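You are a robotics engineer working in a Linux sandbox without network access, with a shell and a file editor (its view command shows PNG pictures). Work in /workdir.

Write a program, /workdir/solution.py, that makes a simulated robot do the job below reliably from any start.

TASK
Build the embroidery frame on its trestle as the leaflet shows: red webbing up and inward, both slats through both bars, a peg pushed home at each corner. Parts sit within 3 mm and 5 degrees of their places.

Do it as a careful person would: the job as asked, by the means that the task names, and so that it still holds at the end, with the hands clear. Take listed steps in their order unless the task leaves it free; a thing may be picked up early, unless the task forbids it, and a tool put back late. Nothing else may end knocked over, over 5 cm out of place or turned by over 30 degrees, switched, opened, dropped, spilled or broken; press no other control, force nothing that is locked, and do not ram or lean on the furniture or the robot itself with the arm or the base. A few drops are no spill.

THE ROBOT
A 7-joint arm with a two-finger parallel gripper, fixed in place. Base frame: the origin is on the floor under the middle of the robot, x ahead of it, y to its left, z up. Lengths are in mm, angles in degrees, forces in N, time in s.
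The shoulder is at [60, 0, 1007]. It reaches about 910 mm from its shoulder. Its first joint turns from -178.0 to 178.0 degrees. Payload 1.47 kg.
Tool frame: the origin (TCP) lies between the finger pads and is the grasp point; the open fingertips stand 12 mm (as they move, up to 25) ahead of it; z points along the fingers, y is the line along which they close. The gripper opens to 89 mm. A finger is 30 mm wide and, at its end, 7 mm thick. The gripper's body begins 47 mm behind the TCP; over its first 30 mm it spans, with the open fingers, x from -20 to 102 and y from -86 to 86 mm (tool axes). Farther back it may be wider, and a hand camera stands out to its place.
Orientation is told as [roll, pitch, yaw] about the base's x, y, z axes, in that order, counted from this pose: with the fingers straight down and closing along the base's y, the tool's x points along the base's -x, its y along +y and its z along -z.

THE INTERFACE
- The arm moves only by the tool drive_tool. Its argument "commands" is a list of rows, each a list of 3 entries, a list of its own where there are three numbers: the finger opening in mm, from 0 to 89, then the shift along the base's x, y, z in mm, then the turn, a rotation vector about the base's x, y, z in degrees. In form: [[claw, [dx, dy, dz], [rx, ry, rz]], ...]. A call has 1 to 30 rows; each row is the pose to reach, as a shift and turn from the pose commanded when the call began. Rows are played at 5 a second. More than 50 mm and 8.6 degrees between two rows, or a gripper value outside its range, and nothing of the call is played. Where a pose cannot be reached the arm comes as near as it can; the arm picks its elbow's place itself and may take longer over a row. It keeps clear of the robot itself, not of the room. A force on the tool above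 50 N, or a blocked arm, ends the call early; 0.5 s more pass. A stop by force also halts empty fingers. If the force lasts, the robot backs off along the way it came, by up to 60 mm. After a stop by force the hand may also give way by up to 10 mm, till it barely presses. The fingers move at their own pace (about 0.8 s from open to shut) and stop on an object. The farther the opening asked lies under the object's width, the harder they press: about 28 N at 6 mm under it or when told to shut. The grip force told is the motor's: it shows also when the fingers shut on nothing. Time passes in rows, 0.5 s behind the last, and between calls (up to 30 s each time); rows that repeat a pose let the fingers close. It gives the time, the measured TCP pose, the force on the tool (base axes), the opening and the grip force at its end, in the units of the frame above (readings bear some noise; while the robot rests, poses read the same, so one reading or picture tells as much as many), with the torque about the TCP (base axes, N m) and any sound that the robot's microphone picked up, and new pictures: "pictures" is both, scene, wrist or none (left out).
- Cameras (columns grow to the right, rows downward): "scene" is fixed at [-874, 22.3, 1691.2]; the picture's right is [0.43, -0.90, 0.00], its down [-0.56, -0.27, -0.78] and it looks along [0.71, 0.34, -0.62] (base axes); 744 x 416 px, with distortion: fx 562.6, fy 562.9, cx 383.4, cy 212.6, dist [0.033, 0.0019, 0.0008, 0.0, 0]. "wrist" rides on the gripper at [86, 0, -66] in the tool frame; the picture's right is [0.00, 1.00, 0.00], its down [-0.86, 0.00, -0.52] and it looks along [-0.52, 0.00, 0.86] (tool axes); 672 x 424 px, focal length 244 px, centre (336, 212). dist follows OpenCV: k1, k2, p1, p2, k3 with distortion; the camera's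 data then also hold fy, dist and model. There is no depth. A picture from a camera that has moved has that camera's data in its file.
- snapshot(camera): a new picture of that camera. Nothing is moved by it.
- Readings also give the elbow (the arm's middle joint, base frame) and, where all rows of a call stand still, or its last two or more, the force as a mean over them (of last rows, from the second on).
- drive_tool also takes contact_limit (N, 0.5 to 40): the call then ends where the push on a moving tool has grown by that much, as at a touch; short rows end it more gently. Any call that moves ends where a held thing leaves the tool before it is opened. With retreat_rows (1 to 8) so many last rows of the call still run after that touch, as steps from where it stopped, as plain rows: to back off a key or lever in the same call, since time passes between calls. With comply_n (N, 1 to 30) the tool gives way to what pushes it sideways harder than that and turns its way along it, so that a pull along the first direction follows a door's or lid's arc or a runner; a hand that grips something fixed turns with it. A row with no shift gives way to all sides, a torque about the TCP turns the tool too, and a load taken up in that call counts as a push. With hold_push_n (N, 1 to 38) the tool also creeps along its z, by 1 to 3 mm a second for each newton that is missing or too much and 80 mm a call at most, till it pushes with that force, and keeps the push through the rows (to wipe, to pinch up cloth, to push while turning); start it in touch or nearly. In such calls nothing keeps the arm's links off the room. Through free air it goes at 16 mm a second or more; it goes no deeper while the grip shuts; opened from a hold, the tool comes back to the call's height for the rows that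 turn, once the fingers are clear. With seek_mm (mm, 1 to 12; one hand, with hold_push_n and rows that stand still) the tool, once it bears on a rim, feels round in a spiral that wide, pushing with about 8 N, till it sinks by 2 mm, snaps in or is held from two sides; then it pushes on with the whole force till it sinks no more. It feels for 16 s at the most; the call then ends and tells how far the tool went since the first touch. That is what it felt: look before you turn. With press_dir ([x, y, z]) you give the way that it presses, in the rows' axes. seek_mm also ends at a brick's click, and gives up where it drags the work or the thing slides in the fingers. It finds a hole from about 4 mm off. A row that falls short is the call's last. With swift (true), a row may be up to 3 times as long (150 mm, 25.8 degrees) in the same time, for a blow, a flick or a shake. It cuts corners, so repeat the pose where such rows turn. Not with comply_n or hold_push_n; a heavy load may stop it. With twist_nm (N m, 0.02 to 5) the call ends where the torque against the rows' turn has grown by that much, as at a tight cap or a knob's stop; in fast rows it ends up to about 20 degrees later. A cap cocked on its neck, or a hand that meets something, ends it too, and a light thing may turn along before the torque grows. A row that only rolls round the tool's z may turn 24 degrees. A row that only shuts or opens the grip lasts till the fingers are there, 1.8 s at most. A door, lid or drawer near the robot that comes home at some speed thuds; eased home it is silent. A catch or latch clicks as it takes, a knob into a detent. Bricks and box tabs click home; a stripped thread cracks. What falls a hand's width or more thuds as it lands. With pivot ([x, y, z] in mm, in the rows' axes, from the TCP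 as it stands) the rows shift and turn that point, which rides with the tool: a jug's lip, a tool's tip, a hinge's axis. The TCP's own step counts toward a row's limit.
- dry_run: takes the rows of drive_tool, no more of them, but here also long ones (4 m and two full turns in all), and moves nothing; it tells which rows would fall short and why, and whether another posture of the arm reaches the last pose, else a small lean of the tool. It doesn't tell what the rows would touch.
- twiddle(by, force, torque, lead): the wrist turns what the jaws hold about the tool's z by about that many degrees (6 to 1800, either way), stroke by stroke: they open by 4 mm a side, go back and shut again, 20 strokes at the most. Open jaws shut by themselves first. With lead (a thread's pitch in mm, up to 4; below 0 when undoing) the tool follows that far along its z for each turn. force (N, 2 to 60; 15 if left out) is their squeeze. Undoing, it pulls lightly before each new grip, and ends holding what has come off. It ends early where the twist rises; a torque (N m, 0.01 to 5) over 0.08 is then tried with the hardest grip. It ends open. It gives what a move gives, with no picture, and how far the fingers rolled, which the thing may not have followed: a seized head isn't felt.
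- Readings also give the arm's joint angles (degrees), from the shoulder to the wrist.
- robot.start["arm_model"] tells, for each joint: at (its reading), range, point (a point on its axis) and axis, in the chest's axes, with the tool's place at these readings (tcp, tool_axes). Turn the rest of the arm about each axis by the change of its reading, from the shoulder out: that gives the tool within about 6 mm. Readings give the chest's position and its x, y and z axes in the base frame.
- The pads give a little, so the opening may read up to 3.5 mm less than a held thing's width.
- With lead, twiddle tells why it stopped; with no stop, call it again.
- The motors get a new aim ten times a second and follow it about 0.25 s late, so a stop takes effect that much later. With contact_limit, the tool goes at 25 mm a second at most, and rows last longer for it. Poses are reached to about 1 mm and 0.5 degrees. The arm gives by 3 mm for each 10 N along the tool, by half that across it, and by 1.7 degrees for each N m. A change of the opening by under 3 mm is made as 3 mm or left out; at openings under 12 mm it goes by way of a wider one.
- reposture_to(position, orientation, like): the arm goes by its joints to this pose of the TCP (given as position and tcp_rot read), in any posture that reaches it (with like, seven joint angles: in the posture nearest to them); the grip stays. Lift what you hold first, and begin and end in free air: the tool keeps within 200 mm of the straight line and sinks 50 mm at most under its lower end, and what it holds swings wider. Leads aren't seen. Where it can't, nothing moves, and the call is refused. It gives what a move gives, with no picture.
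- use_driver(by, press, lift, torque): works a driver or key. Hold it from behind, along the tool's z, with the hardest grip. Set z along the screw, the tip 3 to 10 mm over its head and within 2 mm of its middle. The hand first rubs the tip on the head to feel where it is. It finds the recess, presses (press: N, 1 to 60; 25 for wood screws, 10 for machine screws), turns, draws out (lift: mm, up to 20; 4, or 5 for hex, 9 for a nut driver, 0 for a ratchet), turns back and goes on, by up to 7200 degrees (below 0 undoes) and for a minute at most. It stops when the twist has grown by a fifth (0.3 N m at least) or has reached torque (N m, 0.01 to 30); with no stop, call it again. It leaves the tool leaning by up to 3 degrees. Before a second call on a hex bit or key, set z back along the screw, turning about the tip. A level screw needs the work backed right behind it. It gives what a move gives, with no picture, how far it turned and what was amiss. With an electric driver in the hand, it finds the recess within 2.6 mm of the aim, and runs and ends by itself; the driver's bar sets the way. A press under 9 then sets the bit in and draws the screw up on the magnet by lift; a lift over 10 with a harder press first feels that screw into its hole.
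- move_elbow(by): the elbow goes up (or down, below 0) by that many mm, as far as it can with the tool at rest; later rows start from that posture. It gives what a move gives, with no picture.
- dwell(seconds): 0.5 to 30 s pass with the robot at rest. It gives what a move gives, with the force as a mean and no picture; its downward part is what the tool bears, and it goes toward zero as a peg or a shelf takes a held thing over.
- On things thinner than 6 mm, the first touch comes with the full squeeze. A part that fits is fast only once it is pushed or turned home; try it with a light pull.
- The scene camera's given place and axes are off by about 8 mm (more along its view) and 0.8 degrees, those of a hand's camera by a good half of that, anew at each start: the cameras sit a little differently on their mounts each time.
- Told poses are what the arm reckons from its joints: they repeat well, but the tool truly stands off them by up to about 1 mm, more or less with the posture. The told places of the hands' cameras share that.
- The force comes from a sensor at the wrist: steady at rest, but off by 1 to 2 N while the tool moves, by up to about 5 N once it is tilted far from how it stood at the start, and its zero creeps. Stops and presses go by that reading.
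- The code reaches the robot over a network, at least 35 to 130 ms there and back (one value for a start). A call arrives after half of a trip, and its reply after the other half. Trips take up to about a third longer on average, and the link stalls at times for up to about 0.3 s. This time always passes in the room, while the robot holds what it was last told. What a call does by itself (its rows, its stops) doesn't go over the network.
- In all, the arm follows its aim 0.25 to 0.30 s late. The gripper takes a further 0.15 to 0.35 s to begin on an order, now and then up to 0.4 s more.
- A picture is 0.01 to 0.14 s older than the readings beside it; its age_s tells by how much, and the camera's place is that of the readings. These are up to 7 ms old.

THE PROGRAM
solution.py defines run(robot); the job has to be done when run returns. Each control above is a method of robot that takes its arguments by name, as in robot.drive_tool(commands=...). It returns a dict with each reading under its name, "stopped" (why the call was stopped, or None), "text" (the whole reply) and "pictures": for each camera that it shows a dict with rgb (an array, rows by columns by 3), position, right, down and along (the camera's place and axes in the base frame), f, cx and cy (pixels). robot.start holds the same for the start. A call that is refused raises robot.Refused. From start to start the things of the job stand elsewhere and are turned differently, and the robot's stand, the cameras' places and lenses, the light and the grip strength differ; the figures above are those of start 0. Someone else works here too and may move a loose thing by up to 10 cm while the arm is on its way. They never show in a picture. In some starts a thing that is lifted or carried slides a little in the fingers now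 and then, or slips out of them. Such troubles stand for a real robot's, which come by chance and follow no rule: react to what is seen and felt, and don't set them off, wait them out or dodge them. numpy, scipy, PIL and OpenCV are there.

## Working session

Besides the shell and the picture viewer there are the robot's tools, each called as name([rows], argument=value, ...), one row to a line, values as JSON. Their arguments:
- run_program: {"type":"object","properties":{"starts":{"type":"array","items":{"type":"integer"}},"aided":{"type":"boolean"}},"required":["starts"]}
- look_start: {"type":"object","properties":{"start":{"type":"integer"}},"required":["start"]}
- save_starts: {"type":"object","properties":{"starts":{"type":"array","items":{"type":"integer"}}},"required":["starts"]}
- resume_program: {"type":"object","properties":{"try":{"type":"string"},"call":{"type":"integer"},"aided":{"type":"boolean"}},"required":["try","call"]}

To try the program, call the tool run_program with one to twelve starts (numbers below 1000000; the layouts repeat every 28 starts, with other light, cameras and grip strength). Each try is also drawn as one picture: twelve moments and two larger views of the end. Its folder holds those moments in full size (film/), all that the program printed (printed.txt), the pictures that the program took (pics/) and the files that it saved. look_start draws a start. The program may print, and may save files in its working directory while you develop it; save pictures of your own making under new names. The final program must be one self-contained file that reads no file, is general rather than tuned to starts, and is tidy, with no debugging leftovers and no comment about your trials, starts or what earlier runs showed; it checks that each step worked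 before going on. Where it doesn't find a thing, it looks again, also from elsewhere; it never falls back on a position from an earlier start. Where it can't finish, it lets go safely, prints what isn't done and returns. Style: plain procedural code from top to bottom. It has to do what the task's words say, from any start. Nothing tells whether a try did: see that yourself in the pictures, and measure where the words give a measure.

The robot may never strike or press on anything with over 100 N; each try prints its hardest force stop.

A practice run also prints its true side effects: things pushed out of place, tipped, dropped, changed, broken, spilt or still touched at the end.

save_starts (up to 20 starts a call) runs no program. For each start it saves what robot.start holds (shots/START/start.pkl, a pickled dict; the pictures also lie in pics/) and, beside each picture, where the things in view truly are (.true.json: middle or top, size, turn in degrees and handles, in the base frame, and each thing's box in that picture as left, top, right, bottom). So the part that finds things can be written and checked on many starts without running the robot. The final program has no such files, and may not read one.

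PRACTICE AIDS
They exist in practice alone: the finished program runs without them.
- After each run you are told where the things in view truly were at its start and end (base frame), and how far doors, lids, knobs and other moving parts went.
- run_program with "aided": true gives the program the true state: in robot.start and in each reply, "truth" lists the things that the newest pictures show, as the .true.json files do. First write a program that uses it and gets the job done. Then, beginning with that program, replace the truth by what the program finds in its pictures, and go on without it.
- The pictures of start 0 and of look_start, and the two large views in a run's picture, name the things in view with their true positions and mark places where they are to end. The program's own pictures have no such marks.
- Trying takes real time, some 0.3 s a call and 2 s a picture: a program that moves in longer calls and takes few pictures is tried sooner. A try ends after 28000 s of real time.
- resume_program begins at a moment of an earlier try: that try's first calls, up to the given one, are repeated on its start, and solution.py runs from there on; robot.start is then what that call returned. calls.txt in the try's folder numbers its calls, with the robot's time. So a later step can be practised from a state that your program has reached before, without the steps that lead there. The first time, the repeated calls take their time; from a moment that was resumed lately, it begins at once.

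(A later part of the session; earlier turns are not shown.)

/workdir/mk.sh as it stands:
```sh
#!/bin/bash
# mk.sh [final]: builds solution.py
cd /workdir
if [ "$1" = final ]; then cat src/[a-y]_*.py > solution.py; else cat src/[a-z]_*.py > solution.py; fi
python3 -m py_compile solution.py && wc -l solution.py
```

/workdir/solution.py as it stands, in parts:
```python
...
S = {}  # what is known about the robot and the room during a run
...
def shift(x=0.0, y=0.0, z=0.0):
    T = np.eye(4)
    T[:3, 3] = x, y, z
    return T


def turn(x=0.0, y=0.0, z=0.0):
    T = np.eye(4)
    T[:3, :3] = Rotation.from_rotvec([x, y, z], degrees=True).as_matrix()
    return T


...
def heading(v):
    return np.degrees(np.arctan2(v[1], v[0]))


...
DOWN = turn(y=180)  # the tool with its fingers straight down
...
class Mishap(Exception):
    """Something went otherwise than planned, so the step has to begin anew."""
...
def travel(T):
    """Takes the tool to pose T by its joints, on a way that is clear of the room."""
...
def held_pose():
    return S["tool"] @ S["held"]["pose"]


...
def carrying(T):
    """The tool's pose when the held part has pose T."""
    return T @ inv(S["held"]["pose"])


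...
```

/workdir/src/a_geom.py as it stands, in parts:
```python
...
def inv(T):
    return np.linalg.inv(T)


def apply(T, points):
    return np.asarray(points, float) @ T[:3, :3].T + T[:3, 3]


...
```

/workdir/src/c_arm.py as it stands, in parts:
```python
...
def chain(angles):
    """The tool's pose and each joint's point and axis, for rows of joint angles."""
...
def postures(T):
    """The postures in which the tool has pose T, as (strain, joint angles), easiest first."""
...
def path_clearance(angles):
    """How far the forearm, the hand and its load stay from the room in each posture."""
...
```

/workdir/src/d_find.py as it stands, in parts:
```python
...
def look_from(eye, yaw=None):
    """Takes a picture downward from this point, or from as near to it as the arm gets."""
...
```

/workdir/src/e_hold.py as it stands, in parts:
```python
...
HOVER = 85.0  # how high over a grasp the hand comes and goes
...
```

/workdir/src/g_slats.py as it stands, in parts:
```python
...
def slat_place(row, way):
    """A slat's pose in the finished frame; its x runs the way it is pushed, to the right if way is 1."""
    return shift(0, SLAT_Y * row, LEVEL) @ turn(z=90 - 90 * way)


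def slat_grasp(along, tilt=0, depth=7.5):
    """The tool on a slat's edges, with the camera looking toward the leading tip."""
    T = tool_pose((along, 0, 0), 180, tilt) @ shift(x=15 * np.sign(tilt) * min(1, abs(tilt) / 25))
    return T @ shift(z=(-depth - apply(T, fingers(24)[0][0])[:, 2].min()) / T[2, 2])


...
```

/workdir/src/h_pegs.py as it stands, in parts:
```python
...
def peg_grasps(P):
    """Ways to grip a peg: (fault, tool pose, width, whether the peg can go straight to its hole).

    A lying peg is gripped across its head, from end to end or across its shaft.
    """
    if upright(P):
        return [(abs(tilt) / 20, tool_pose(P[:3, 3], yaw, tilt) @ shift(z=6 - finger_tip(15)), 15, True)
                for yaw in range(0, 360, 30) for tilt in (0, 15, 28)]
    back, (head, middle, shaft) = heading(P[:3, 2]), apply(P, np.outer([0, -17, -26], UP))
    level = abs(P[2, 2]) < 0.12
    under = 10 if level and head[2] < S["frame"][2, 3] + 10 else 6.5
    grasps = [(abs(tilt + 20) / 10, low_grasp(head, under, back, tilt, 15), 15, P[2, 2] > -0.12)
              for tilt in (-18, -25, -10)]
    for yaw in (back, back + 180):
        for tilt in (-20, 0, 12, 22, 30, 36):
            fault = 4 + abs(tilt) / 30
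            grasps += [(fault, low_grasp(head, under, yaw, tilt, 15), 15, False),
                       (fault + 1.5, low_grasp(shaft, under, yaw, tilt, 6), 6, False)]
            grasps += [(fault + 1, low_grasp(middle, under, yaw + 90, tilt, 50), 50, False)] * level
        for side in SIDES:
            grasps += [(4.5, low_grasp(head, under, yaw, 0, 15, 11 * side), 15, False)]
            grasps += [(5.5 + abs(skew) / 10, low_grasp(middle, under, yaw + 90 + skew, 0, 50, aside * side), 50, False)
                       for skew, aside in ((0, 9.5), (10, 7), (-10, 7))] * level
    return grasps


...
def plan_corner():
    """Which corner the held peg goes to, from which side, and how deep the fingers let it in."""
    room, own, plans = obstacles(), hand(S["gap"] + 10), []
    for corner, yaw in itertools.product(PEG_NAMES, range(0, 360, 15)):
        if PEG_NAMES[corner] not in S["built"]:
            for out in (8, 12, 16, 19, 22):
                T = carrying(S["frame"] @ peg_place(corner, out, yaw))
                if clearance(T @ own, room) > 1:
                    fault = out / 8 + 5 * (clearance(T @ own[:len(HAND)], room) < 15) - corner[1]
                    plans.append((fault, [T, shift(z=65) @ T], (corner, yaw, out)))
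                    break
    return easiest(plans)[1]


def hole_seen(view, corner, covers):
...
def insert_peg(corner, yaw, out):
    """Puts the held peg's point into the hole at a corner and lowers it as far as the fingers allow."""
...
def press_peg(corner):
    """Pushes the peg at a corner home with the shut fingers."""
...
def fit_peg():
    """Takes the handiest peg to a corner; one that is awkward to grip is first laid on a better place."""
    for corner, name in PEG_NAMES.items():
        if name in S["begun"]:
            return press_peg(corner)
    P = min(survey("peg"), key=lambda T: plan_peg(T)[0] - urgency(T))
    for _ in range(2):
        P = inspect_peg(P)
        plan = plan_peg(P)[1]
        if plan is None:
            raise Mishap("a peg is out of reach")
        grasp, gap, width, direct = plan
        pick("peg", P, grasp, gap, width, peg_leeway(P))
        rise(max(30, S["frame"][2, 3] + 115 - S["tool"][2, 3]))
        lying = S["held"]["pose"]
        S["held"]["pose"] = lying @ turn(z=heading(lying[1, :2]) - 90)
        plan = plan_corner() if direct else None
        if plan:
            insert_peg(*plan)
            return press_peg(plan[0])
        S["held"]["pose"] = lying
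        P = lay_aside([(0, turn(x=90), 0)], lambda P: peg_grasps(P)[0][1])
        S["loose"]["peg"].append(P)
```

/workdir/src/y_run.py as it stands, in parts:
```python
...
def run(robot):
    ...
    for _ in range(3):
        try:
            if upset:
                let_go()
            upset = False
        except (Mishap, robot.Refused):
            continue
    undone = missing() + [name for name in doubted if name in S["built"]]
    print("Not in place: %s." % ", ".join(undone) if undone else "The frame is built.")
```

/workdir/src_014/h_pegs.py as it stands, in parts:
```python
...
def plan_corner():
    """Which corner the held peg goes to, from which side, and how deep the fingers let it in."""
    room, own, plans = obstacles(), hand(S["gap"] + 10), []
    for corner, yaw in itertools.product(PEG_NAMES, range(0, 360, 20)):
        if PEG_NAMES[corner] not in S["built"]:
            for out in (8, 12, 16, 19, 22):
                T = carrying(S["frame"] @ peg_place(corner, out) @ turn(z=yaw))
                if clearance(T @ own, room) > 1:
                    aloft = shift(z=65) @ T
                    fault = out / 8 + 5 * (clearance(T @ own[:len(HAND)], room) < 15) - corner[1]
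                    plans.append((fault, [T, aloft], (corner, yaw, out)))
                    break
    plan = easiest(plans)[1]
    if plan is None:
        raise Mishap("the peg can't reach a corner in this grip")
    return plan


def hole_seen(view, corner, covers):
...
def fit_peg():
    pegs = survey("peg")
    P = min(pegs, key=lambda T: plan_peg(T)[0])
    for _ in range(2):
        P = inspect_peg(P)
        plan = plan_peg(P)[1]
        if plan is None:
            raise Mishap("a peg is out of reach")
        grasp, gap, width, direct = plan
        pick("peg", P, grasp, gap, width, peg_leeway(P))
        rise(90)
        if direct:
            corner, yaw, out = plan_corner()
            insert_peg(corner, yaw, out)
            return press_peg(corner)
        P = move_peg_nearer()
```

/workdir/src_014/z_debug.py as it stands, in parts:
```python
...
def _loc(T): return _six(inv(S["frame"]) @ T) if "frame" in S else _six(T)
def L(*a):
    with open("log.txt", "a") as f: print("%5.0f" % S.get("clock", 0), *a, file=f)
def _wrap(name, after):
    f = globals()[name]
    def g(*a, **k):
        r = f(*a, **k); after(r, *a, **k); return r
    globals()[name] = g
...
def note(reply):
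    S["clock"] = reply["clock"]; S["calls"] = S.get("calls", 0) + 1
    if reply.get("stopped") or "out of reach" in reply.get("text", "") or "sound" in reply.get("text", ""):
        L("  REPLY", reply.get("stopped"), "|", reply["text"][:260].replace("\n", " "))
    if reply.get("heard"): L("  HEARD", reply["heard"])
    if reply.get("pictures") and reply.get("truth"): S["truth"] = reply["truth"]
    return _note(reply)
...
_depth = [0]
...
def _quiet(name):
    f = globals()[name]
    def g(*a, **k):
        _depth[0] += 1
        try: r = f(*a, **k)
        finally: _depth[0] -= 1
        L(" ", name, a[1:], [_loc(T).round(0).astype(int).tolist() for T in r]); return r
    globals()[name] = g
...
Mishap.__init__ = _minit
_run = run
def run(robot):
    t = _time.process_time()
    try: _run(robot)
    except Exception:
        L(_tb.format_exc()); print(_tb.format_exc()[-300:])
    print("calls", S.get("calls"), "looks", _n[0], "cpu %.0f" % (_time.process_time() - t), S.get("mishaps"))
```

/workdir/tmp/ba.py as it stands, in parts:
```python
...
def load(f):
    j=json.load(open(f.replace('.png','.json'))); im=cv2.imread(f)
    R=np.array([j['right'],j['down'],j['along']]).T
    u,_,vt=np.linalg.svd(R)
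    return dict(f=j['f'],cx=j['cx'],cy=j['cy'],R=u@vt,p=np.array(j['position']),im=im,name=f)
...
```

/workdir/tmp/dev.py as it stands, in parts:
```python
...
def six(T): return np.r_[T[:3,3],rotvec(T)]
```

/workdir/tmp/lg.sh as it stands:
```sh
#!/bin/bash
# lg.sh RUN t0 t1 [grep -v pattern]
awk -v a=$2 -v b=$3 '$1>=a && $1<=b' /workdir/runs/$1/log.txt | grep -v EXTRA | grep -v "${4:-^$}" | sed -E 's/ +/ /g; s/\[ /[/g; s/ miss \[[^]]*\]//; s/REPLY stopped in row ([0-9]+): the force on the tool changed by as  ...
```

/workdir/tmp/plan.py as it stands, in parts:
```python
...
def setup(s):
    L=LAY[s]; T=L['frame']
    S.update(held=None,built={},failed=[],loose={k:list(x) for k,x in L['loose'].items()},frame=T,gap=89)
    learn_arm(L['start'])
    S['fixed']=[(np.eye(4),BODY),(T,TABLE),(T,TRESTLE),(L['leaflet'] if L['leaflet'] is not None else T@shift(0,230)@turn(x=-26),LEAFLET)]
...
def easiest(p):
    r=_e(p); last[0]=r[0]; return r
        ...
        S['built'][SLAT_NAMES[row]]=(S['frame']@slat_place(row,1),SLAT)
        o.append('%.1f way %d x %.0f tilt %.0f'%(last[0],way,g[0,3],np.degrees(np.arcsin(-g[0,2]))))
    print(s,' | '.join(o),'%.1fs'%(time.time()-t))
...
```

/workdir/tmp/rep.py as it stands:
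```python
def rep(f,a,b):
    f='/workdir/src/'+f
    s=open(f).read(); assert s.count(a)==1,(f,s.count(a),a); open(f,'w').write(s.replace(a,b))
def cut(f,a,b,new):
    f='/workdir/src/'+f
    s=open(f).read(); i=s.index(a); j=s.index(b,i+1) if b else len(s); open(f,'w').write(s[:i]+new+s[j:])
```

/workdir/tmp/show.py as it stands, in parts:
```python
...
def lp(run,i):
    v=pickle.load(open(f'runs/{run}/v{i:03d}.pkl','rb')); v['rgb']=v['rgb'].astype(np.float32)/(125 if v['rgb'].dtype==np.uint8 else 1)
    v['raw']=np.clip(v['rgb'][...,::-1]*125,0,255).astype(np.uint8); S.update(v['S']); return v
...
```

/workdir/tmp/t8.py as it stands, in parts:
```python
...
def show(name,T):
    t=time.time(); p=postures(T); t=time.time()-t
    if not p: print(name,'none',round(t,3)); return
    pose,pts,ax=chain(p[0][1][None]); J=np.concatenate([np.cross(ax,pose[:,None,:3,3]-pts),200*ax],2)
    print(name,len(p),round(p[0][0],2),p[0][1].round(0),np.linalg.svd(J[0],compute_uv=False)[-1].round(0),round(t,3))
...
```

```bash
cd /workdir && python3 - <<'EOF'
exec(open('/workdir/tmp/rep.py').read())
rep('h_pegs.py','''        lying = S["held"]["pose"]
        S["held"]["pose"] = lying @ turn(z=heading(lying[1, :2]) - 90)
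        plan = plan_corner() if direct else None
        if plan:
            insert_peg(*plan)
            return press_peg(plan[0])
        S["held"]["pose"] = lying
''','''        if direct:
            # The peg is round, so its y may be taken as the line along which the fingers close.
            S["held"]["pose"] = S["held"]["pose"] @ turn(z=heading(S["held"]["pose"][1]) - 90)
            corner, yaw, out = plan_corner()
            insert_peg(corner, yaw, out)
            return press_peg(corner)
''')
rep('h_pegs.py','''                    break
    return easiest(plans)[1]
''','''                    break
    plan = easiest(plans)[1]
    if plan is None:
        raise Mishap("the peg can't reach a corner in this grip")
    return plan
''')
rep('h_pegs.py','''            S["held"]["pose"] = S["held"]["pose"] @ turn(z=heading(S["held"]["pose"][1]) - 90)
''','''            held, spin = S["held"], turn(z=heading(S["held"]["pose"][1]) - 90)
            held["pose"], held["from"] = held["pose"] @ spin, held["from"] @ spin
''')
rep('y_run.py','"Not in place: %s."','"Not seen in place: %s."')
rep('z_debug.py','''_run = run
''','''import os as _os, json as _json
_drops = []
try: _drops = _json.load(open("/workdir/tmp/drops.json")).get(_os.getcwd().split("start")[-1], [])
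except Exception: pass
_picks = {}
def _on_pick(r, kind, *a):
    _picks[kind] = _picks.get(kind, 0) + 1; S["since"] = 0; L("PICKED", kind, _picks[kind])
_wrap("pick", _on_pick)
def _maybe_drop(*a, **k):
    if S.get("held"):
        S["since"] += 1; kind = S["held"]["kind"]
        for d in _drops:
            if d[:3] == [kind, _picks[kind], S["since"]]:
                L("PROVOKED DROP", d, _loc(held_pose()))
                if len(d) > 3:
                    T = S["frame"] @ shift(*d[3][:3]) @ turn(z=d[3][5]) @ turn(*d[3][3:5], 0)
                    S["since"] = 1000; travel(carrying(T))
                S["robot"].drive_tool(commands=[[min(89, S["gap"] + 14), [0, 0, 0], [0, 0, 0]]])
                note(S["robot"].drive_tool(commands=[[0, [0, 0, 0], [0, 0, 0]]]))
_wrap("move", _maybe_drop); _wrap("reposture", _maybe_drop)
_wrap("check_frame", lambda r: L("CHECK doubted", r))
_wrap("out_of_place", lambda r, v, name, *a: L("  out_of_place", name, r))
_wrap("triangulate_peg", lambda r, v, P: L("  triangulated", _loc(P), _loc(r)))
_quiet("find_fallen")
def _quiet_one(name, show):
    f = globals()[name]
    def g(*a, **k):
        _depth[0] += 1
        try: r = f(*a, **k)
        finally: _depth[0] -= 1
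        L(" ", name, *show(r, *a)); return r
    globals()[name] = g
_quiet_one("see_peg", lambda r, v, c: (c, "%.1f" % r))
_run = run
''')
rep('z_debug.py','''_quiet("find_fallen")
''','''_wrap("find_fallen", lambda r, v, kind: L("  find_fallen", kind, [_loc(T).round(0).astype(int).tolist() for T in r]))
''')
rep('z_debug.py','''"cpu %.0f" % (_time.process_time() - t), S.get("mishaps"))''','''"cpu %.0f" % (_time.process_time() - t), [m.split()[0] for m in S.get("mishaps", [])])''')
EOF
echo '{}' > tmp/drops.json; sed -i "s/way %d x/way %s x/; s/S.update(held=None,built={}/S.update(held=None,begun=set(),built={}/" tmp/plan.py; ./mk.sh; python3 tmp/plan.py slat; python3 tmp/plan.py peg; python3 -m pyflakes solution.py 2>&1 | head
```

```text
1596 solution.py
0 1.0 way 1 x -10 tilt -0 | 4.5 way -1 x -10 tilt -0 1.4s
1 1.7 way -1 x -10 tilt -0 | 0.5 way 1 x -10 tilt -0 1.0s
2 0.0 way 1 x -10 tilt -0 | 3.8 way -1 x -10 tilt -0 1.3s
3 0.7 way 1 x -10 tilt -0 | 10.1 way -1 x 5 tilt 20 2.2s
4 0.0 way 1 x -10 tilt -0 | 2.4 way -1 x -10 tilt -0 1.0s
5 1.1 way 1 x -10 tilt -0 | 6.7 way -1 x -15 tilt 20 1.0s
6 0.0 way 1 x -10 tilt -0 | 0.2 way 1 x -10 tilt -0 0.8s
7 1.7 way -1 x -10 tilt -0 | 0.8 way 1 x -10 tilt -0 1.1s
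8 0.0 way 1 x -10 tilt -0 | 1.5 way -1 x -10 tilt -0 0.9s
9 0.0 way 1 x -10 tilt -0 | 6.3 way 1 x -15 tilt 20 1.6s
10 1.7 way -1 x -10 tilt -0 | 0.3 way 1 x -10 tilt -0 1.0s
11 1.0 way 1 x -10 tilt -0 | 121.9 way None x -70 tilt -0 0.7s
12 0.9 way 1 x -10 tilt -0 | 8.4 way -1 x -15 tilt 20 1.7s
13 1.6 way 1 x -10 tilt -0 | 2.0 way -1 x -10 tilt -0 1.1s
14 1.2 way 1 x -10 tilt -0 | 1.0 way 1 x -10 tilt -0 0.8s
15 0.4 way 1 x -10 tilt -0 | 2.5 way -1 x -10 tilt -0 1.0s
16 0.3 way 1 x -10 tilt -0 | 4.9 way -1 x -15 tilt 20 1.2s
17 0.6 way 1 x -10 tilt -0 | 9.1 way -1 x -43 tilt 10 1.0s
18 0.0 way 1 x -10 tilt -0 | 4.0 way 1 x -15 tilt 20 1.6s
19 0.0 way 1 x -10 tilt -0 | 5.2 way -1 x -40 tilt -0 0.9s
python3.13: No module named pyflakesTraceback (most recent call last):
  File "/workdir/tmp/plan.py", line 30, in <module>
    f,p=plan_peg(P)
        ~~~~~~~~^^^
  File "all", line 1275, in plan_peg
  File "all", line 1264, in peg_grasps
TypeError: can't multiply sequence by non-int of type 'numpy.bool'
```

```bash
cd /workdir && sed -i 's/    level = abs(P\[2, 2\]) < 0.12/    level = bool(abs(P[2, 2]) < 0.12)/' src/h_pegs.py && ./mk.sh && python3 tmp/plan.py peg; cat > tmp/q.py <<'EOF'
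exec(open('/workdir/tmp/plan.py').read())
setup(11)
for k,v in S['loose'].items():
    for T in v: print(k,six(inv(S['frame'])@T))
print(six(inv(S['frame'])@S['fixed'][3][0]))
EOF
python3 tmp/q.py; grep -n "easiest\|find_parts ('slat" runs/014_start11/log.txt | sed -n 10,40p | cut -c1-150
```

```text
1596 solution.py
 0   0.2 w15 D t18 r561 |   4.5 w15 - t 0 r523 |   1.4 w15 D t25 r732 |   5.9 w6  - t12 r588 0.5s
 1   4.0 w15 D t10 r642 |   0.2 w15 D t18 r668 |   0.2 w15 D t18 r688 | 652.0 w50 - t36 r808 0.5s
 2   0.2 w15 D t18 r516 |   5.0 w50 - t 0 r638 |   5.7 w15 - t36 r763 |   5.4 w15 - t30 r771 0.7s
 3   4.8 w15 - t20 r724 |   6.3 w50 - t 0 r659 |   8.2 w50 - t12 r723 |   5.7 w15 - t36 r816 0.8s
 4   4.2 w15 D t10 r654 |   0.5 w15 D t18 r580 |   4.4 w15 - t12 r685 |   6.0 w50 - t30 r765 0.7s
 5   3.1 w15 D t10 r523 |   0.0 w15 D t 0 r533 |   4.4 w15 - t12 r669 |   5.2 w15 - t36 r800 0.8s
 6   0.2 w15 D t18 r615 |   0.2 w15 D t18 r553 |   6.2 w50 - t30 r785 0.4s
 7   1.2 w15 D t10 r608 |   0.0 w15 D t 0 r612 |   0.3 w15 D t18 r607 |   0.2 w15 D t18 r655 0.9s
 8   0.3 w15 D t18 r537 |   4.4 w15 - t12 r663 |   0.6 w15 D t18 r612 |   5.7 w50 - t22 r723 0.8s
 9   0.6 w15 D t18 r576 |   0.4 w15 D t18 r705 |   0.8 w15 D t15 r699 |   6.7 w50 - t36 r817 0.9s
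10   0.3 w15 D t18 r431 |   4.8 w15 - t20 r715 |   5.5 w50 - t 0 r617 |   5.1 w15 - t30 r781 0.7s
11   0.8 w15 D t18 r597 |   4.5 w15 - t12 r687 |   6.9 w50 - t36 r799 |   0.6 w15 D t25 r717 0.6s
12   0.3 w15 D t18 r529 |   2.2 w15 D t10 r633 |   4.4 w15 - t12 r694 |   5.4 w15 - t30 r763 0.6s
13   0.5 w15 D t18 r506 |   1.0 w15 D t10 r631 |   0.0 w15 D t 0 r600 |   5.7 w50 - t12 r719 0.9s
14   0.6 w15 D t18 r644 |   1.7 w15 D t10 r629 |   0.6 w15 D t25 r755 |   7.3 w6  - t36 r830 0.6s
15   0.2 w15 D t18 r532 |   0.3 w15 D t18 r618 |   3.8 w15 D t25 r759 |   5.4 w15 - t36 r772 0.5s
16   0.3 w15 D t18 r448 |   5.0 w50 - t 0 r574 |   0.0 w15 D t 0 r628 |   4.5 w15 - t12 r678 0.8s
17   0.4 w15 D t18 r562 |   2.4 w15 D t10 r507 |   0.8 w15 D t18 r660 |   6.9 w50 - t36 r798 0.6s
18   0.2 w15 D t18 r540 |   0.0 w15 D t 0 r607 |   0.3 w15 D t 0 r649 |   0.3 w15 D t18 r476 0.8s
19   1.8 w15 D t10 r627 |   1.9 w15 D t18 r410 |   6.5 w50 - t 0 r582 |   6.0 w50 - t30 r771 0.6s
bar [ 228.48   -2.61   14.     -0.     -0.   -175.  ]
bar [333.48   7.53  14.     0.     0.   174.  ]
slat [-226.     1.    15.5    0.     0.    99. ]
slat [-163.    10.    15.5    0.     0.    99. ]
peg [ 442.43 -145.76    7.5    81.23  -45.96  -45.96]
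peg [464.48 -37.06   7.5    5.45 124.72 124.72]
peg [446.37 122.53   7.5   63.18 -78.03 -78.03]
peg [499.91 -29.51   7.5   82.11 -43.66 -43.66]
[  0. 230.   0. -26.   0.   0.]
98:   99   find_parts ('slat',) [[-190, 4, 16, 0, 0, 99], [-253, -5, 16, 0, 0, 99]]
99:   99   easiest 0.88 of 120
152:  161   easiest 0.00 of 15
157:  165   find_parts ('slat',) [[-253, -5, 16, 0, 0, 99]]
158:  165   easiest 2.27 of 60
229:  243   easiest 0.04 of 15
234:  248   easiest 6.91 of 110
235:  248   easiest 0.80 of 110
236:  248   easiest 4.45 of 110
237:  248   easiest 0.67 of 110
238:  248   easiest 0.44 of 15
243:  251   easiest 0.67 of 110
254:  266   easiest 1.44 of 60
270:  284   easiest 0.03 of 36
292:  301   easiest 0.04 of 15
297:  305   easiest 6.90 of 110
298:  305   easiest 0.76 of 110
299:  305   easiest 4.45 of 110
300:  305   easiest 1.54 of 15
305:  308   easiest 0.78 of 110
316:  322   easiest 1.44 of 47
331:  338   easiest 0.16 of 36
353:  354   easiest 0.04 of 15
358:  356   easiest 6.91 of 110
359:  356   easiest 4.45 of 110
360:  356   easiest 1.01 of 15
365:  361   easiest 4.45 of 110
376:  374   easiest 0.06 of 75
383:  383   easiest 1.60 of 15
388:  388   easiest 0.21 of 110
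399:  401   easiest 2.66 of 35
```

run_program(starts=[9,13,14,15], aided=true)

```text
start 9: the program ran to its end; ended at 547 s after 308 calls; force stops 0; side effects: none; picture: runs/015_start9/film.png
truly, at the start (base frame, mm): frame bar middle [553.0, 337.0, 755.0], turned -49.0 degrees; frame slat middle [156.0, 663.0, 755.0], turned 52.0 degrees; frame bar middle [592.0, 249.0, 755.0], turned -47.0 degrees; frame slat middle [206.0, 623.0, 755.0], turned 52.0 degrees; corner peg middle [616.0, 63.0, 747.0], turned 91.0 degrees; corner peg middle [761.0, 145.0, 747.0], turned -29.0 degrees; corner peg middle [708.0, 261.0, 770.0], turned -49.0 degrees; corner peg middle [817.0, 314.0, 747.0], turned 13.0 degrees
truly, at the end (base frame, mm): frame bar middle [454.0, 375.0, 789.0], turned 135.0 degrees; frame slat middle [450.0, 521.0, 787.0], turned 135.0 degrees; frame bar middle [305.0, 525.0, 789.0], turned -45.0 degrees; frame slat middle [309.0, 379.0, 787.0], turned -45.0 degrees; corner peg middle [386.0, 302.0, 793.0], turned -130.0 degrees; corner peg middle [372.0, 598.0, 793.0], turned -138.0 degrees; corner peg middle [528.0, 443.0, 793.0], turned -24.0 degrees; corner peg middle [231.0, 457.0, 793.0], turned 87.0 degrees; slat rest middle [181.0, 643.0, 746.0], turned -38.0 degrees; leaflet middle [695.0, 637.0, 873.0], turned -45.0 degrees; corner peg block middle [690.0, 245.0, 755.0], turned -49.0 degrees
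The frame is built.
calls 309 looks 80 cpu 25 []

start 13: the program ran to its end; ended at 234 s after 185 calls; force stops 0; side effects: none; picture: runs/015_start13/film.png
truly, at the start (base frame, mm): frame bar middle [219.0, 576.0, 755.0], turned -1.0 degrees; frame slat middle [-289.0, 509.0, 755.0], turned 84.0 degrees; frame bar middle [277.0, 558.0, 755.0], turned -2.0 degrees; frame slat middle [-225.0, 502.0, 755.0], turned 84.0 degrees; corner peg middle [333.0, 438.0, 747.0], turned 21.0 degrees; corner peg middle [482.0, 490.0, 747.0], turned -64.0 degrees; corner peg middle [380.0, 508.0, 770.0], turned 0.0 degrees; corner peg middle [363.0, 648.0, 747.0], turned -128.0 degrees; slat rest middle [-257.0, 505.0, 746.0], turned -6.0 degrees
truly, at the end (base frame, mm): frame bar middle [-105.0, 487.0, 789.0], turned 0.0 degrees; frame slat middle [-289.0, 509.0, 755.0], turned 84.0 degrees; frame bar middle [105.0, 485.0, 789.0], turned -180.0 degrees; frame slat middle [-132.0, 387.0, 787.0], turned -180.0 degrees; corner peg middle [333.0, 438.0, 747.0], turned 21.0 degrees; corner peg middle [482.0, 490.0, 747.0], turned -64.0 degrees; corner peg middle [380.0, 508.0, 770.0], turned 0.0 degrees; corner peg middle [363.0, 648.0, 747.0], turned -128.0 degrees; slat rest middle [-257.0, 505.0, 746.0], turned -6.0 degrees; leaflet middle [-103.0, 830.0, 873.0], turned 15.0 degrees
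Trying again: the arm finds no clear way
Trying again: the arm finds no clear way
Trying again: the arm finds no clear way
Trying again: the arm finds no clear way
Trying again: the arm finds no clear way
Trying again: the arm finds no clear way
Trying again: the arm finds no clear way
Trying again: the arm finds no clear way
Trying again: the arm finds no clear way
Trying again: the arm finds no clear way
Trying again: the arm finds no clear way
Trying again: the arm finds no clear way
Not seen in place: near slat, far slat, near left peg, near right peg, far left peg, far right peg.
calls 161 looks 34 cpu 19 ['143', '155', '166', '173', '180', '188', '195', '202', '209', '216', '223', '230']

start 14: the program ran to its end; ended at 568 s after 317 calls; force stops 0; side effects: none; picture: runs/015_start14/film.png
truly, at the start (base frame, mm): frame bar middle [322.0, 531.0, 755.0], turned 0.0 degrees; frame slat middle [-208.0, 509.0, 755.0], turned 96.0 degrees; frame bar middle [380.0, 501.0, 755.0], turned -1.0 degrees; frame slat middle [-145.0, 516.0, 755.0], turned 96.0 degrees; corner peg middle [568.0, 392.0, 747.0], turned -148.0 degrees; corner peg middle [423.0, 498.0, 747.0], turned -172.0 degrees; corner peg middle [583.0, 566.0, 747.0], turned -61.0 degrees; corner peg middle [388.0, 745.0, 747.0], turned 180.0 degrees
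truly, at the end (base frame, mm): frame bar middle [206.0, 536.0, 789.0], turned 180.0 degrees; frame slat middle [100.0, 636.0, 787.0], turned 180.0 degrees; frame bar middle [-5.0, 536.0, 789.0], turned 0.0 degrees; frame slat middle [100.0, 436.0, 787.0], turned 180.0 degrees; corner peg middle [210.0, 636.0, 793.0], turned 76.0 degrees; corner peg middle [-9.0, 636.0, 793.0], turned 31.0 degrees; corner peg middle [-9.0, 437.0, 793.0], turned -77.0 degrees; corner peg middle [211.0, 436.0, 793.0], turned -80.0 degrees; slat rest middle [-176.0, 513.0, 746.0], turned 6.0 degrees; leaflet middle [83.0, 820.0, 873.0], turned 5.0 degrees; corner peg block middle [479.0, 513.0, 755.0], turned 0.0 degrees
Trying again: the bar is no longer where it was
The frame is built.
calls 316 looks 79 cpu 24 ['44']

start 15: the program ran to its end; ended at 679 s after 397 calls; force stops 0; side effects: none; picture: runs/015_start15/film.png
truly, at the start (base frame, mm): frame bar middle [549.0, 376.0, 755.0], turned -60.0 degrees; frame slat middle [240.0, 645.0, 755.0], turned 57.0 degrees; frame bar middle [584.0, 231.0, 755.0], turned -46.0 degrees; frame slat middle [294.0, 610.0, 755.0], turned 57.0 degrees; corner peg middle [589.0, 6.0, 747.0], turned 9.0 degrees; corner peg middle [669.0, 79.0, 747.0], turned 19.0 degrees; corner peg middle [800.0, 214.0, 747.0], turned -25.0 degrees; corner peg middle [708.0, 391.0, 747.0], turned 145.0 degrees; slat rest middle [267.0, 628.0, 746.0], turned -33.0 degrees
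truly, at the end (base frame, mm): frame bar middle [305.0, 525.0, 789.0], turned -45.0 degrees; frame slat middle [309.0, 379.0, 787.0], turned -45.0 degrees; frame bar middle [454.0, 376.0, 789.0], turned 135.0 degrees; frame slat middle [450.0, 521.0, 787.0], turned -45.0 degrees; corner peg middle [528.0, 443.0, 793.0], turned -149.0 degrees; corner peg middle [372.0, 599.0, 793.0], turned -137.0 degrees; corner peg middle [387.0, 302.0, 793.0], turned -123.0 degrees; corner peg middle [231.0, 458.0, 793.0], turned 60.0 degrees; slat rest middle [266.0, 629.0, 746.0], turned -33.0 degrees; leaflet middle [705.0, 617.0, 873.0], turned -40.0 degrees; corner peg block middle [648.0, 181.0, 755.0], turned -45.0 degrees
Trying again: the bar has slipped out of the fingers
The frame is built.
calls 394 looks 101 cpu 33 ['64']
```

```bash
cd /workdir && W=190 tmp/lg.sh 015_start13 125 166
```

```text
 126 move True [-296.6 -100.95 65.74] [-0.48 -0.66 0.37] F [0.4 -0.1 -0.4] [88 33 49 114 -34 48 -24]
 126 move True [-295.6 -99.65 65.74] [0.61 0.77 0.43] F [0.6 0.1 -0.4] [88 33 49 114 -34 48 -24]
 127 look 23 tool [-295.7 -99.75 65.74 0.32 0.28 0.18] gap 24.1
 127 fit slat [23] share 0.96 [-285.44 -99.67 48.32 0.42 -0.06 0.15] moved [0.05 -0.34 -0.11 0.09 0.25 -0.01]
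 127 fit trestle [23] share 0.80 [0.76 -0.37 0.1 0. 0. -0.05] moved [0.76 -0.37 0.1 0. 0. -0.05]
 128 move True [-291. -100.64 65.54] [-0.42 -0.61 0.01] F [0.3 0.2 -0.4] [86 33 50 114 -33 48 -25]
 129 move True [-290.9 -100.14 65.54] [-0.4 0.45 -0.67] F [0.3 0.4 -0.5] [86 33 49 114 -33 48 -25]
 133 move True limit 6 [-270.1 -100.12 65.65] [0.4 0.05 0.11] F [0.1 -0.5 -0.2] [83 31 50 118 -32 46 -27]
 139 move True limit 6 [-141.7 -100.04 65.31] [0.56 0.19 -0.34] F [0.2 0.3 -0.4] [58 18 58 134 -24 38 -45]
 140 claw 34 33.5 F [0.3 0.4 -0.1]
 142 move True [-141.44 -99.67 150.21] [0.3 0.4 0.3] F [0.4 0. -0.1] [27 19 93 130 -23 53 -45]
 143 claw 34 33.5 F [0.7 0. -0.2]
 143 MISHAP the arm finds no clear way
 147 claw 43.5 43.6 F [0.5 -0.2 -0.2]
 148 move True [-142.14 -100.27 150.31] [0. 0. 0.] F [0.6 0.1 -0.2] [27 19 93 130 -23 53 -45]
 149 claw 89 88.8 F [0.5 0.2 -0.3]
 149 easiest 1.05 of 54
 153 reposture [-20.21 -53.72 178.57] [70 16 57 122 122 -51 -77] like off 1.0
 154 look 24 tool [-20.71 -54.22 178.07 32.43 18.56 -116.6 ] gap 88.8
 154 fit trestle [24] share 0.93 [0.95 -0.95 -0.33 -0. -0. -0.04] moved [0.95 -0.95 -0.33 -0. -0. -0.04]
 154 fit bar [24] share 0.77 [-109.13 -0.31 47.49 -0.13 0.44 -0.04] moved [-0.09 0.56 -0.19 -0.13 0.44 0. ]
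 154 out_of_place left bar 0.638085986375799
 154 fit trestle [24] share 0.93 [0.95 -0.95 -0.33 -0. -0. -0.04] moved [0.95 -0.95 -0.33 -0. -0. -0.04]
 154 fit bar [24] share 0.83 [110.82 -1.35 47.8 -0.54 0.27 180. ] moved [0.13 0.33 0.12 0.17 0.34 0.04]
 154 out_of_place right bar 0.6470847444728367
 154 CHECK doubted []
 155 claw 89 88.8 F [0.5 0. -0.4]
 155 easiest 1.24 of 35
 155 MISHAP the arm finds no clear way
 156 claw 89 88.8 F [0.6 0.1 -0.1]
 158 move True [-28.11 -67.54 211.86] [0.39 0.04 0.09] F [0.5 0. -0.2] [55 18 76 121 122 -58 -78]
 159 move True [-28.31 -67.44 211.56] [-0.2 0.1 -0.3] F [0.8 -0.1 -0.3] [55 18 76 121 122 -58 -78]
 160 claw 89 88.8 F [0.7 0. -0.3]
 160 easiest 1.05 of 54
 164 reposture [-20.41 -53.92 178.27] [105 -13 2 146 -44 32 82] like off 4.0
 165 look 25 tool [-20.51 -54.02 177.97 32.44 18.8 -116.62] gap 88.8
 165 fit trestle [25] share 0.92 [0.21 -0.65 -0.3 -0. 0. 0.03] moved [0.21 -0.65 -0.3 -0. 0. 0.03]
 165 fit bar [25] share 0.78 [-109.8 0.06 47.74 -0.05 0.39 0.04] moved [-0. 0.76 0.04 -0.05 0.39 0.02]
 165 out_of_place left bar 0.7729991266254785
 165 fit trestle [25] share 0.92 [0.21 -0.65 -0.3 -0. 0. 0.03] moved [0.21 -0.65 -0.3 -0. 0. 0.03]
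 165 fit bar [25] share 0.85 [110.11 -1. 47.84 0.71 -0.11 -179.96] moved [0.1 0.4 0.14 0.07 0.45 0.02]
 165 out_of_place right bar 0.4394548909926126
 165 CHECK doubted []
 166 claw 89 88.8 F [0.3 -0.2 0.1]
 166 easiest 1.24 of 35
 166 MISHAP the arm finds no clear way
```

```bash
cd /workdir && ls runs/015_start13 | head -20; grep -n -i "refus" runs/015_start13/calls.txt | head -5; sed -n 85,100p runs/015_start13/calls.txt | cut -c1-260; cat > tmp/q.py <<'EOF'
__name__='x'
exec(open('/workdir/tmp/show.py').read())
v=lp('015_start13',23)
S['held']=None; S['gap']=34
goal=S['frame']@slat_place(-1,1)
T=shift(z=HOVER)@goal@shift(-132)@slat_grasp(66)
print(six(T))
for st,q in postures(T): print(st,q.round(0), path_clearance(q[None]))
print(six(S['frame']))
EOF
python3 tmp/q.py
```

```text
calls.txt
film
film.png
fits.pkl
log.txt
pics
printed.txt
solution.py
v001.pkl
v002.pkl
v003.pkl
v004.pkl
v005.pkl
v006.pkl
v007.pkl
v008.pkl
v009.pkl
v010.pkl
v011.pkl
v012.pkl
85 153.0 s reposture_to
86 153.9 s drive_tool
87 154.9 s drive_tool
88 156.4 s drive_tool
89 157.8 s drive_tool
90 158.6 s drive_tool
91 159.5 s drive_tool
92 164.2 s reposture_to
93 165.1 s drive_tool
94 166.1 s drive_tool
95 167.6 s drive_tool
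96 168.7 s drive_tool
97 169.5 s drive_tool
98 170.3 s drive_tool
99 171.4 s reposture_to
100 172.2 s drive_tool
[ -66.1   386.74  890.38   -0.12 -179.98    0.03]
0.29202274445039716 [124.  -6. -15. 137.  -2.  49. -70.] [62.97]
0.32300073973325266 [141.  -7. -33. 137.  -5.  49. -68.] [62.97]
0.46134992748741277 [111.  -6.  -3. 137.  -0.  49. -72.] [62.97]
0.778047008307847 [ 99.  -6.   9. 137.   1.  49. -73.] [62.97]
1.6221556480801032 [ 80.  -7.  28. 137.   4.  49. -75.] [62.97]
2.2971423275090173 [ 71.  -7.  37. 137.   6.  49. -76.] [62.97]
2.574394676097943 [ 76.  26.  43. 103. 160. -59. 127.] [62.97]
4.214422540012646 [ 85.  23.  30. 103. 167. -57. 121.] [62.97]
5.243166123674015 [ 51. -11.  56. 137.  12.  50. -81.] [62.97]
9.022976192363673 [ 41. -15.  66. 137.  17.  51. -85.] [62.97]
[  0.01 486.63 740.4   -0.02   0.02  -0.08]
```

```bash
cd /workdir && sed -n 72,84p runs/015_start13/calls.txt; cp solution.py tmp/sol_keep.py; cat src/[a-y]_*.py > solution.py; cat >> solution.py <<'EOF'

def run(robot):
    import pickle
    np.set_printoptions(precision=1, suppress=True, linewidth=200)
    v = pickle.load(open('/workdir/runs/015_start13/v023.pkl','rb'))
    S.update(v['S']); S['robot']=robot; S['held']=None; S['claw']=34
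    note(robot.start)
    print(S['joints'])
    T=shift(z=HOVER)@S['frame']@slat_place(-1,1)@shift(-132)@slat_grasp(66)
    turned = Rotation.from_matrix((T @ inv(DOWN))[:3, :3]).as_euler("xyz", degrees=True)
    for st,q in postures(T)[:8]:
        try:
            r=robot.reposture_to(position=T[:3, 3].tolist(), orientation=turned.tolist(), like=q.tolist()); print('OK',q,r['joint angles'],r['elbow'])
        except robot.Refused as e: print('REF',q,str(e)[:200])
    try:
        r=robot.reposture_to(position=T[:3, 3].tolist(), orientation=turned.tolist()); print('OK',r['joint angles'],r['elbow'])
    except robot.Refused as e: print('REF',str(e)[:200])
EOF
```

```text
72 125.6 s drive_tool
73 126.5 s drive_tool
74 127.3 s drive_tool
75 128.3 s drive_tool
76 129.1 s drive_tool
77 132.6 s drive_tool
78 139.2 s drive_tool
79 140.5 s drive_tool
80 142.1 s drive_tool
81 142.9 s drive_tool
82 146.9 s drive_tool
83 147.7 s drive_tool
84 149.2 s drive_tool
```

resume_program(try="015_start13", call=81, aided=true)

```text
start 13: the program ran to its end; ended at 159 s after 9 calls; force stops 0; side effects: none; picture: runs/016_start13/film.png
truly, at the start (base frame, mm): frame bar middle [219.0, 576.0, 755.0], turned -1.0 degrees; frame slat middle [-289.0, 509.0, 755.0], turned 84.0 degrees; frame bar middle [277.0, 558.0, 755.0], turned -2.0 degrees; frame slat middle [-225.0, 502.0, 755.0], turned 84.0 degrees; corner peg middle [333.0, 438.0, 747.0], turned 21.0 degrees; corner peg middle [482.0, 490.0, 747.0], turned -64.0 degrees; corner peg middle [380.0, 508.0, 770.0], turned 0.0 degrees; corner peg middle [363.0, 648.0, 747.0], turned -128.0 degrees; slat rest middle [-257.0, 505.0, 746.0], turned -6.0 degrees
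truly, at the end (base frame, mm): frame bar middle [-105.0, 487.0, 789.0], turned 0.0 degrees; frame slat middle [-289.0, 509.0, 755.0], turned 84.0 degrees; frame bar middle [105.0, 485.0, 789.0], turned -180.0 degrees; frame slat middle [-132.0, 387.0, 787.0], turned -180.0 degrees; corner peg middle [333.0, 438.0, 747.0], turned 21.0 degrees; corner peg middle [482.0, 490.0, 747.0], turned -64.0 degrees; corner peg middle [380.0, 508.0, 770.0], turned 0.0 degrees; corner peg middle [363.0, 648.0, 747.0], turned -128.0 degrees; slat rest middle [-257.0, 505.0, 746.0], turned -6.0 degrees; leaflet middle [-103.0, 830.0, 873.0], turned 15.0 degrees
[ 27.2  18.8  93.2 130.3 -23.   53.  -45.1]
OK [123.7  -6.2 -15.5 137.1  -2.2  48.9 -70.2] [119.0, -6.3, -10.8, 137.4, -1.6, 48.6, -70.6] [59.0, 20.8, 1303.8]
OK [141.4  -7.1 -32.9 137.1  -5.1  49.1 -67.9] [130.9, -6.7, -22.6, 137.3, -3.4, 48.7, -69.2] [65.9, 23.9, 1304.0]
OK [110.9  -6.   -2.8 137.1  -0.3  48.9 -71.6] [112.8, -6.2, -4.6, 137.3, -0.7, 48.7, -71.3] [55.9, 21.0, 1304.1]
OK [ 98.6  -6.1   9.4 137.1   1.4  48.9 -72.9] [102.6, -6.2, 5.5, 137.2, 0.7, 48.7, -72.4] [51.0, 18.9, 1303.9]
OK [ 80.1  -6.8  27.7 137.1   4.2  49.  -75.1] [80.7, -6.9, 27.1, 137.2, 4.1, 48.8, -75.0] [37.9, 15.0, 1303.1]
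OK [ 70.8  -7.5  36.8 137.1   6.   49.1 -76.5] [73.8, -7.4, 33.9, 137.2, 5.4, 48.9, -76.0] [33.0, 13.9, 1303.0]
OK [ 76.1  26.   42.7 103.4 159.7 -58.6 126.8] [77.0, 25.5, 41.4, 103.4, 160.5, -58.4, 126.2] [62.7, 165.0, 1255.0]
OK [ 85.3  23.3  29.8 102.9 166.5 -57.4 120.5] [83.8, 23.5, 31.8, 103.0, 165.5, -57.4, 121.5] [49.0, 160.0, 1257.9]
OK [66.9, 30.8, 56.8, 104.3, 150.8, -60.9, 135.0] [88.1, 178.0, 1244.2]
```

```bash
cd /workdir && cat > tmp/q.py <<'EOF'
__name__='x'
exec(open('/workdir/tmp/show.py').read())
v=lp('015_start13',23)
S['held']=None; S['gap']=34
class R:
    class Refused(Exception): pass
S['robot']=R
def reposture(T,like): print('   go',like.round(0),T[:3,3].round(0))
_p=path_clearance
def path_clearance(a):
    g=_p(a); print(a[-1].round(0),g.round(0)[::2]); return g
goal=S['frame']@slat_place(-1,1)
T=shift(z=HOVER)@goal@shift(-132)@slat_grasp(66)
S['joints']=np.array([27.2,18.8,93.2,130.3,-23,53,-45.1]); S['tool']=chain(S['joints'][None])[0][0]
try: travel(T)
except Mishap as e: print(e)
v=lp('015_start13',25)
def look(): pass
try: look_from(apply(goal, [0, -20, 280]), heading(goal[:3, 1]))
except Mishap as e: print(e)
EOF
python3 tmp/q.py | head -70
```

```text
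[124.  -6. -15. 137.  -2.  49. -70.] [63. 35. 15.  3.  0.  4. 13. 26. 41. 56.]
[111.  -6.  -3. 137.  -0.  49. -72.] [63. 38. 19.  8.  4.  6. 13. 25. 40. 55.]
[141.  -7. -33. 137.  -5.  49. -68.] [63. 31.  9. -2. -2.  9. 17. 32. 47. 59.]
[ 99.  -6.   9. 137.   1.  49. -73.] [63. 40. 23. 13.  8. 10. 15. 26. 39. 55.]
[ 80.  -7.  28. 137.   4.  49. -75.] [63. 44. 30. 21. 16. 16. 20. 29. 40. 55.]
[124.  -6. -15. 137.  -2.  49. -70.] [ 63.  50.  46.  50.  64.  86. 100.  92.  86.  81.  75.  67.]
   go [ 75.  -1.  39. 126. -13.  50. -58.] [-109.  441.  933.]
   go [124.  -6. -15. 137.  -2.  49. -70.] [-66. 387. 890.]
[140. -61. -35. 165. -57.  52.  54.] [59. 43. 31. 22. 13.  3. -7. -8.  5. 17.]
[130. -56. -27. 166. -48.  45.  47.] [59. 45. 35. 27. 18.  9. -2. -8.  5. 17.]
[110. -52.  -8. 168. -23.  35.  30.] [59. 47. 39. 33. 24. 14.  3. -7.  5. 17.]
[103. -52.  -0. 169. -13.  33.  22.] [59. 47. 40. 33. 25. 15.  3. -7.  5. 17.]
[ 98. -52.   6. 169.  -4.  32.  16.] [59. 48. 40. 34. 26. 16.  4. -8.  5. 17.]
[140. -61. -35. 165. -57.  52.  54.] [ 59.  46.  34.  26.  18.  10.   6.  -3. -12.  -4.   8.  18.]
[130. -56. -27. 166. -48.  45.  47.] [59. 47. 37. 30. 23. 15. 11.  2. -8. -3.  7. 18.]
[110. -52.  -8. 168. -23.  35.  30.] [59. 49. 41. 35. 28. 20. 16.  6. -5. -3.  8. 18.]
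[103. -52.  -0. 169. -13.  33.  22.] [59. 49. 41. 36. 29. 21. 16.  6. -4. -3.  7. 18.]
[ 98. -52.   6. 169.  -4.  32.  16.] [59. 49. 42. 36. 30. 21. 16.  7. -4. -4.  7. 18.]
[140. -61. -35. 165. -57.  52.  54.] [59. 45. 33. 24. 15.  5.  1. -7. -9.  2. 11. 19.]
[130. -56. -27. 166. -48.  45.  47.] [59. 47. 36. 28. 20. 10.  4. -3. -9.  1. 11. 19.]
[110. -52.  -8. 168. -23.  35.  30.] [ 59.  49.  40.  33.  24.  13.   6.  -2. -11.  -1.   9.  18.]
[103. -52.  -0. 169. -13.  33.  22.] [ 59.  49.  40.  34.  24.  12.   6.  -3. -12.  -2.   8.  18.]
[ 98. -52.   6. 169.  -4.  32.  16.] [ 59.  49.  41.  34.  24.  12.   5.  -3. -12.  -4.   7.  18.]
[140. -61. -35. 165. -57.  52.  54.] [ 59.  47.  34.  27.  19.  15.   8.   0.  -8. -12.  -4.   6.  15.  23.]
[130. -56. -27. 166. -48.  45.  47.] [59. 48. 37. 31. 23. 20. 13.  5. -4. -8. -4.  6. 15. 23.]
[110. -52.  -8. 168. -23.  35.  30.] [59. 49. 41. 35. 27. 24. 16.  8. -1. -6. -4.  5. 14. 23.]
[103. -52.  -0. 169. -13.  33.  22.] [59. 50. 41. 35. 27. 24. 16.  8. -1. -6. -5.  4. 14. 23.]
[ 98. -52.   6. 169.  -4.  32.  16.] [59. 50. 42. 35. 27. 24. 16.  8. -2. -7. -6.  3. 13. 23.]
[140. -61. -35. 165. -57.  52.  54.] [ 59.  48.  35.  25.  19.  13.   7.   1.  -2.  -9. -10.   1.   6.  13.  18.  22.]
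[130. -56. -27. 166. -48.  45.  47.] [ 59.  49.  37.  28.  23.  17.  11.   5.   1.  -6. -10.  -0.   5.  11.  17.  21.]
[110. -52.  -8. 168. -23.  35.  30.] [ 59.  50.  39.  30.  25.  19.  13.   6.   2.  -6. -13.  -4.  -0.   7.  13.  20.]
[103. -52.  -0. 169. -13.  33.  22.] [ 59.  50.  40.  30.  24.  18.  12.   5.   1.  -7. -15.  -7.  -3.   4.  12.  19.]
[ 98. -52.   6. 169.  -4.  32.  16.] [ 59.  50.  40.  30.  24.  18.  11.   4.   1.  -8. -17.  -9.  -5.   2.  10.  19.]
[140. -61. -35. 165. -57.  52.  54.] [ 59.  46.  28.  10.  -1.  -8. -14. -20. -16.  -4.   8.  21.  27.  28.  28.  25.]
[130. -56. -27. 166. -48.  45.  47.] [ 59.  47.  30.  13.   1.  -6. -12. -19. -17.  -6.   5.  17.  23.  24.  25.  24.]
[110. -52.  -8. 168. -23.  35.  30.] [ 59.  48.  33.  13.  -0.  -7. -14. -22. -22. -13.  -4.   4.   8.  12.  16.  21.]
[103. -52.  -0. 169. -13.  33.  22.] [ 59.  48.  33.  12.  -1.  -9. -16. -24. -25. -17.  -9.  -2.   1.   7.  13.  20.]
[ 98. -52.   6. 169.  -4.  32.  16.] [ 59.  49.  33.  12.  -3. -10. -18. -26. -28. -21. -13.  -7.  -4.   2.  10.  18.]
the arm finds no clear way
```

```bash
cd /workdir && cat src/[a-z]_*.py > solution.py; cat >> solution.py <<'EOF'

def run(robot):
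    import pickle
    np.set_printoptions(precision=1, suppress=True, linewidth=200)
    v = pickle.load(open('/workdir/runs/015_start13/v023.pkl','rb'))
    S.update(v['S']); S['robot']=robot; S['held']=None; S['claw']=34
    note(robot.start)
    global reposture
    _r=reposture
    n=[0]
    def reposture(T,like):
        try: _r(T,like); print('ok',S['joints'])
        except robot.Refused as e:
            n[0]+=1
            if n[0]<5: print('REF',T[:3,3],like,str(e)[:250])
            raise
    T=shift(z=HOVER)@S['frame']@slat_place(-1,1)@shift(-132)@slat_grasp(66)
    travel(T)
EOF
```

```text
(no output)
```

resume_program(try="015_start13", call=81, aided=true)

```text
start 13: the program crashed; ended at 146 s after 25 calls; force stops 0; side effects: none; picture: runs/017_start13/film.png
truly, at the start (base frame, mm): frame bar middle [219.0, 576.0, 755.0], turned -1.0 degrees; frame slat middle [-289.0, 509.0, 755.0], turned 84.0 degrees; frame bar middle [277.0, 558.0, 755.0], turned -2.0 degrees; frame slat middle [-225.0, 502.0, 755.0], turned 84.0 degrees; corner peg middle [333.0, 438.0, 747.0], turned 21.0 degrees; corner peg middle [482.0, 490.0, 747.0], turned -64.0 degrees; corner peg middle [380.0, 508.0, 770.0], turned 0.0 degrees; corner peg middle [363.0, 648.0, 747.0], turned -128.0 degrees; slat rest middle [-257.0, 505.0, 746.0], turned -6.0 degrees
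truly, at the end (base frame, mm): frame bar middle [-105.0, 487.0, 789.0], turned 0.0 degrees; frame slat middle [-289.0, 509.0, 755.0], turned 84.0 degrees; frame bar middle [105.0, 485.0, 789.0], turned -180.0 degrees; frame slat middle [-132.0, 387.0, 787.0], turned -180.0 degrees; corner peg middle [333.0, 438.0, 747.0], turned 21.0 degrees; corner peg middle [482.0, 490.0, 747.0], turned -64.0 degrees; corner peg middle [380.0, 508.0, 770.0], turned 0.0 degrees; corner peg middle [363.0, 648.0, 747.0], turned -128.0 degrees; slat rest middle [-257.0, 505.0, 746.0], turned -6.0 degrees; leaflet middle [-103.0, 830.0, 873.0], turned 15.0 degrees
REF [-108.9  440.9  932.5] [ 75.4  -1.4  39.5 126.  -12.8  50.2 -57.6] it found no way there; nothing moved
REF [-113.2  442.1  932.5] [ 69.   -1.   46.  125.6 -11.9  50.  -58.3] it found no way there; nothing moved
REF [-102.6  438.9  931.8] [ 84.3  -1.9  30.5 126.8 -14.4  50.3 -56.5] it found no way there; nothing moved
REF [-117.  443.  932.] [ 62.9  -0.5  52.2 125.1 -11.   49.9 -59. ] it found no way there; nothing moved
Traceback (most recent call last):
  File "solution.py", line 1614, in run
    travel(T)
    ~~~~~~^^^
  File "solution.py", line 553, in travel
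    raise Mishap("the arm finds no clear way")
<run_path>.Mishap: the arm finds no clear way
```

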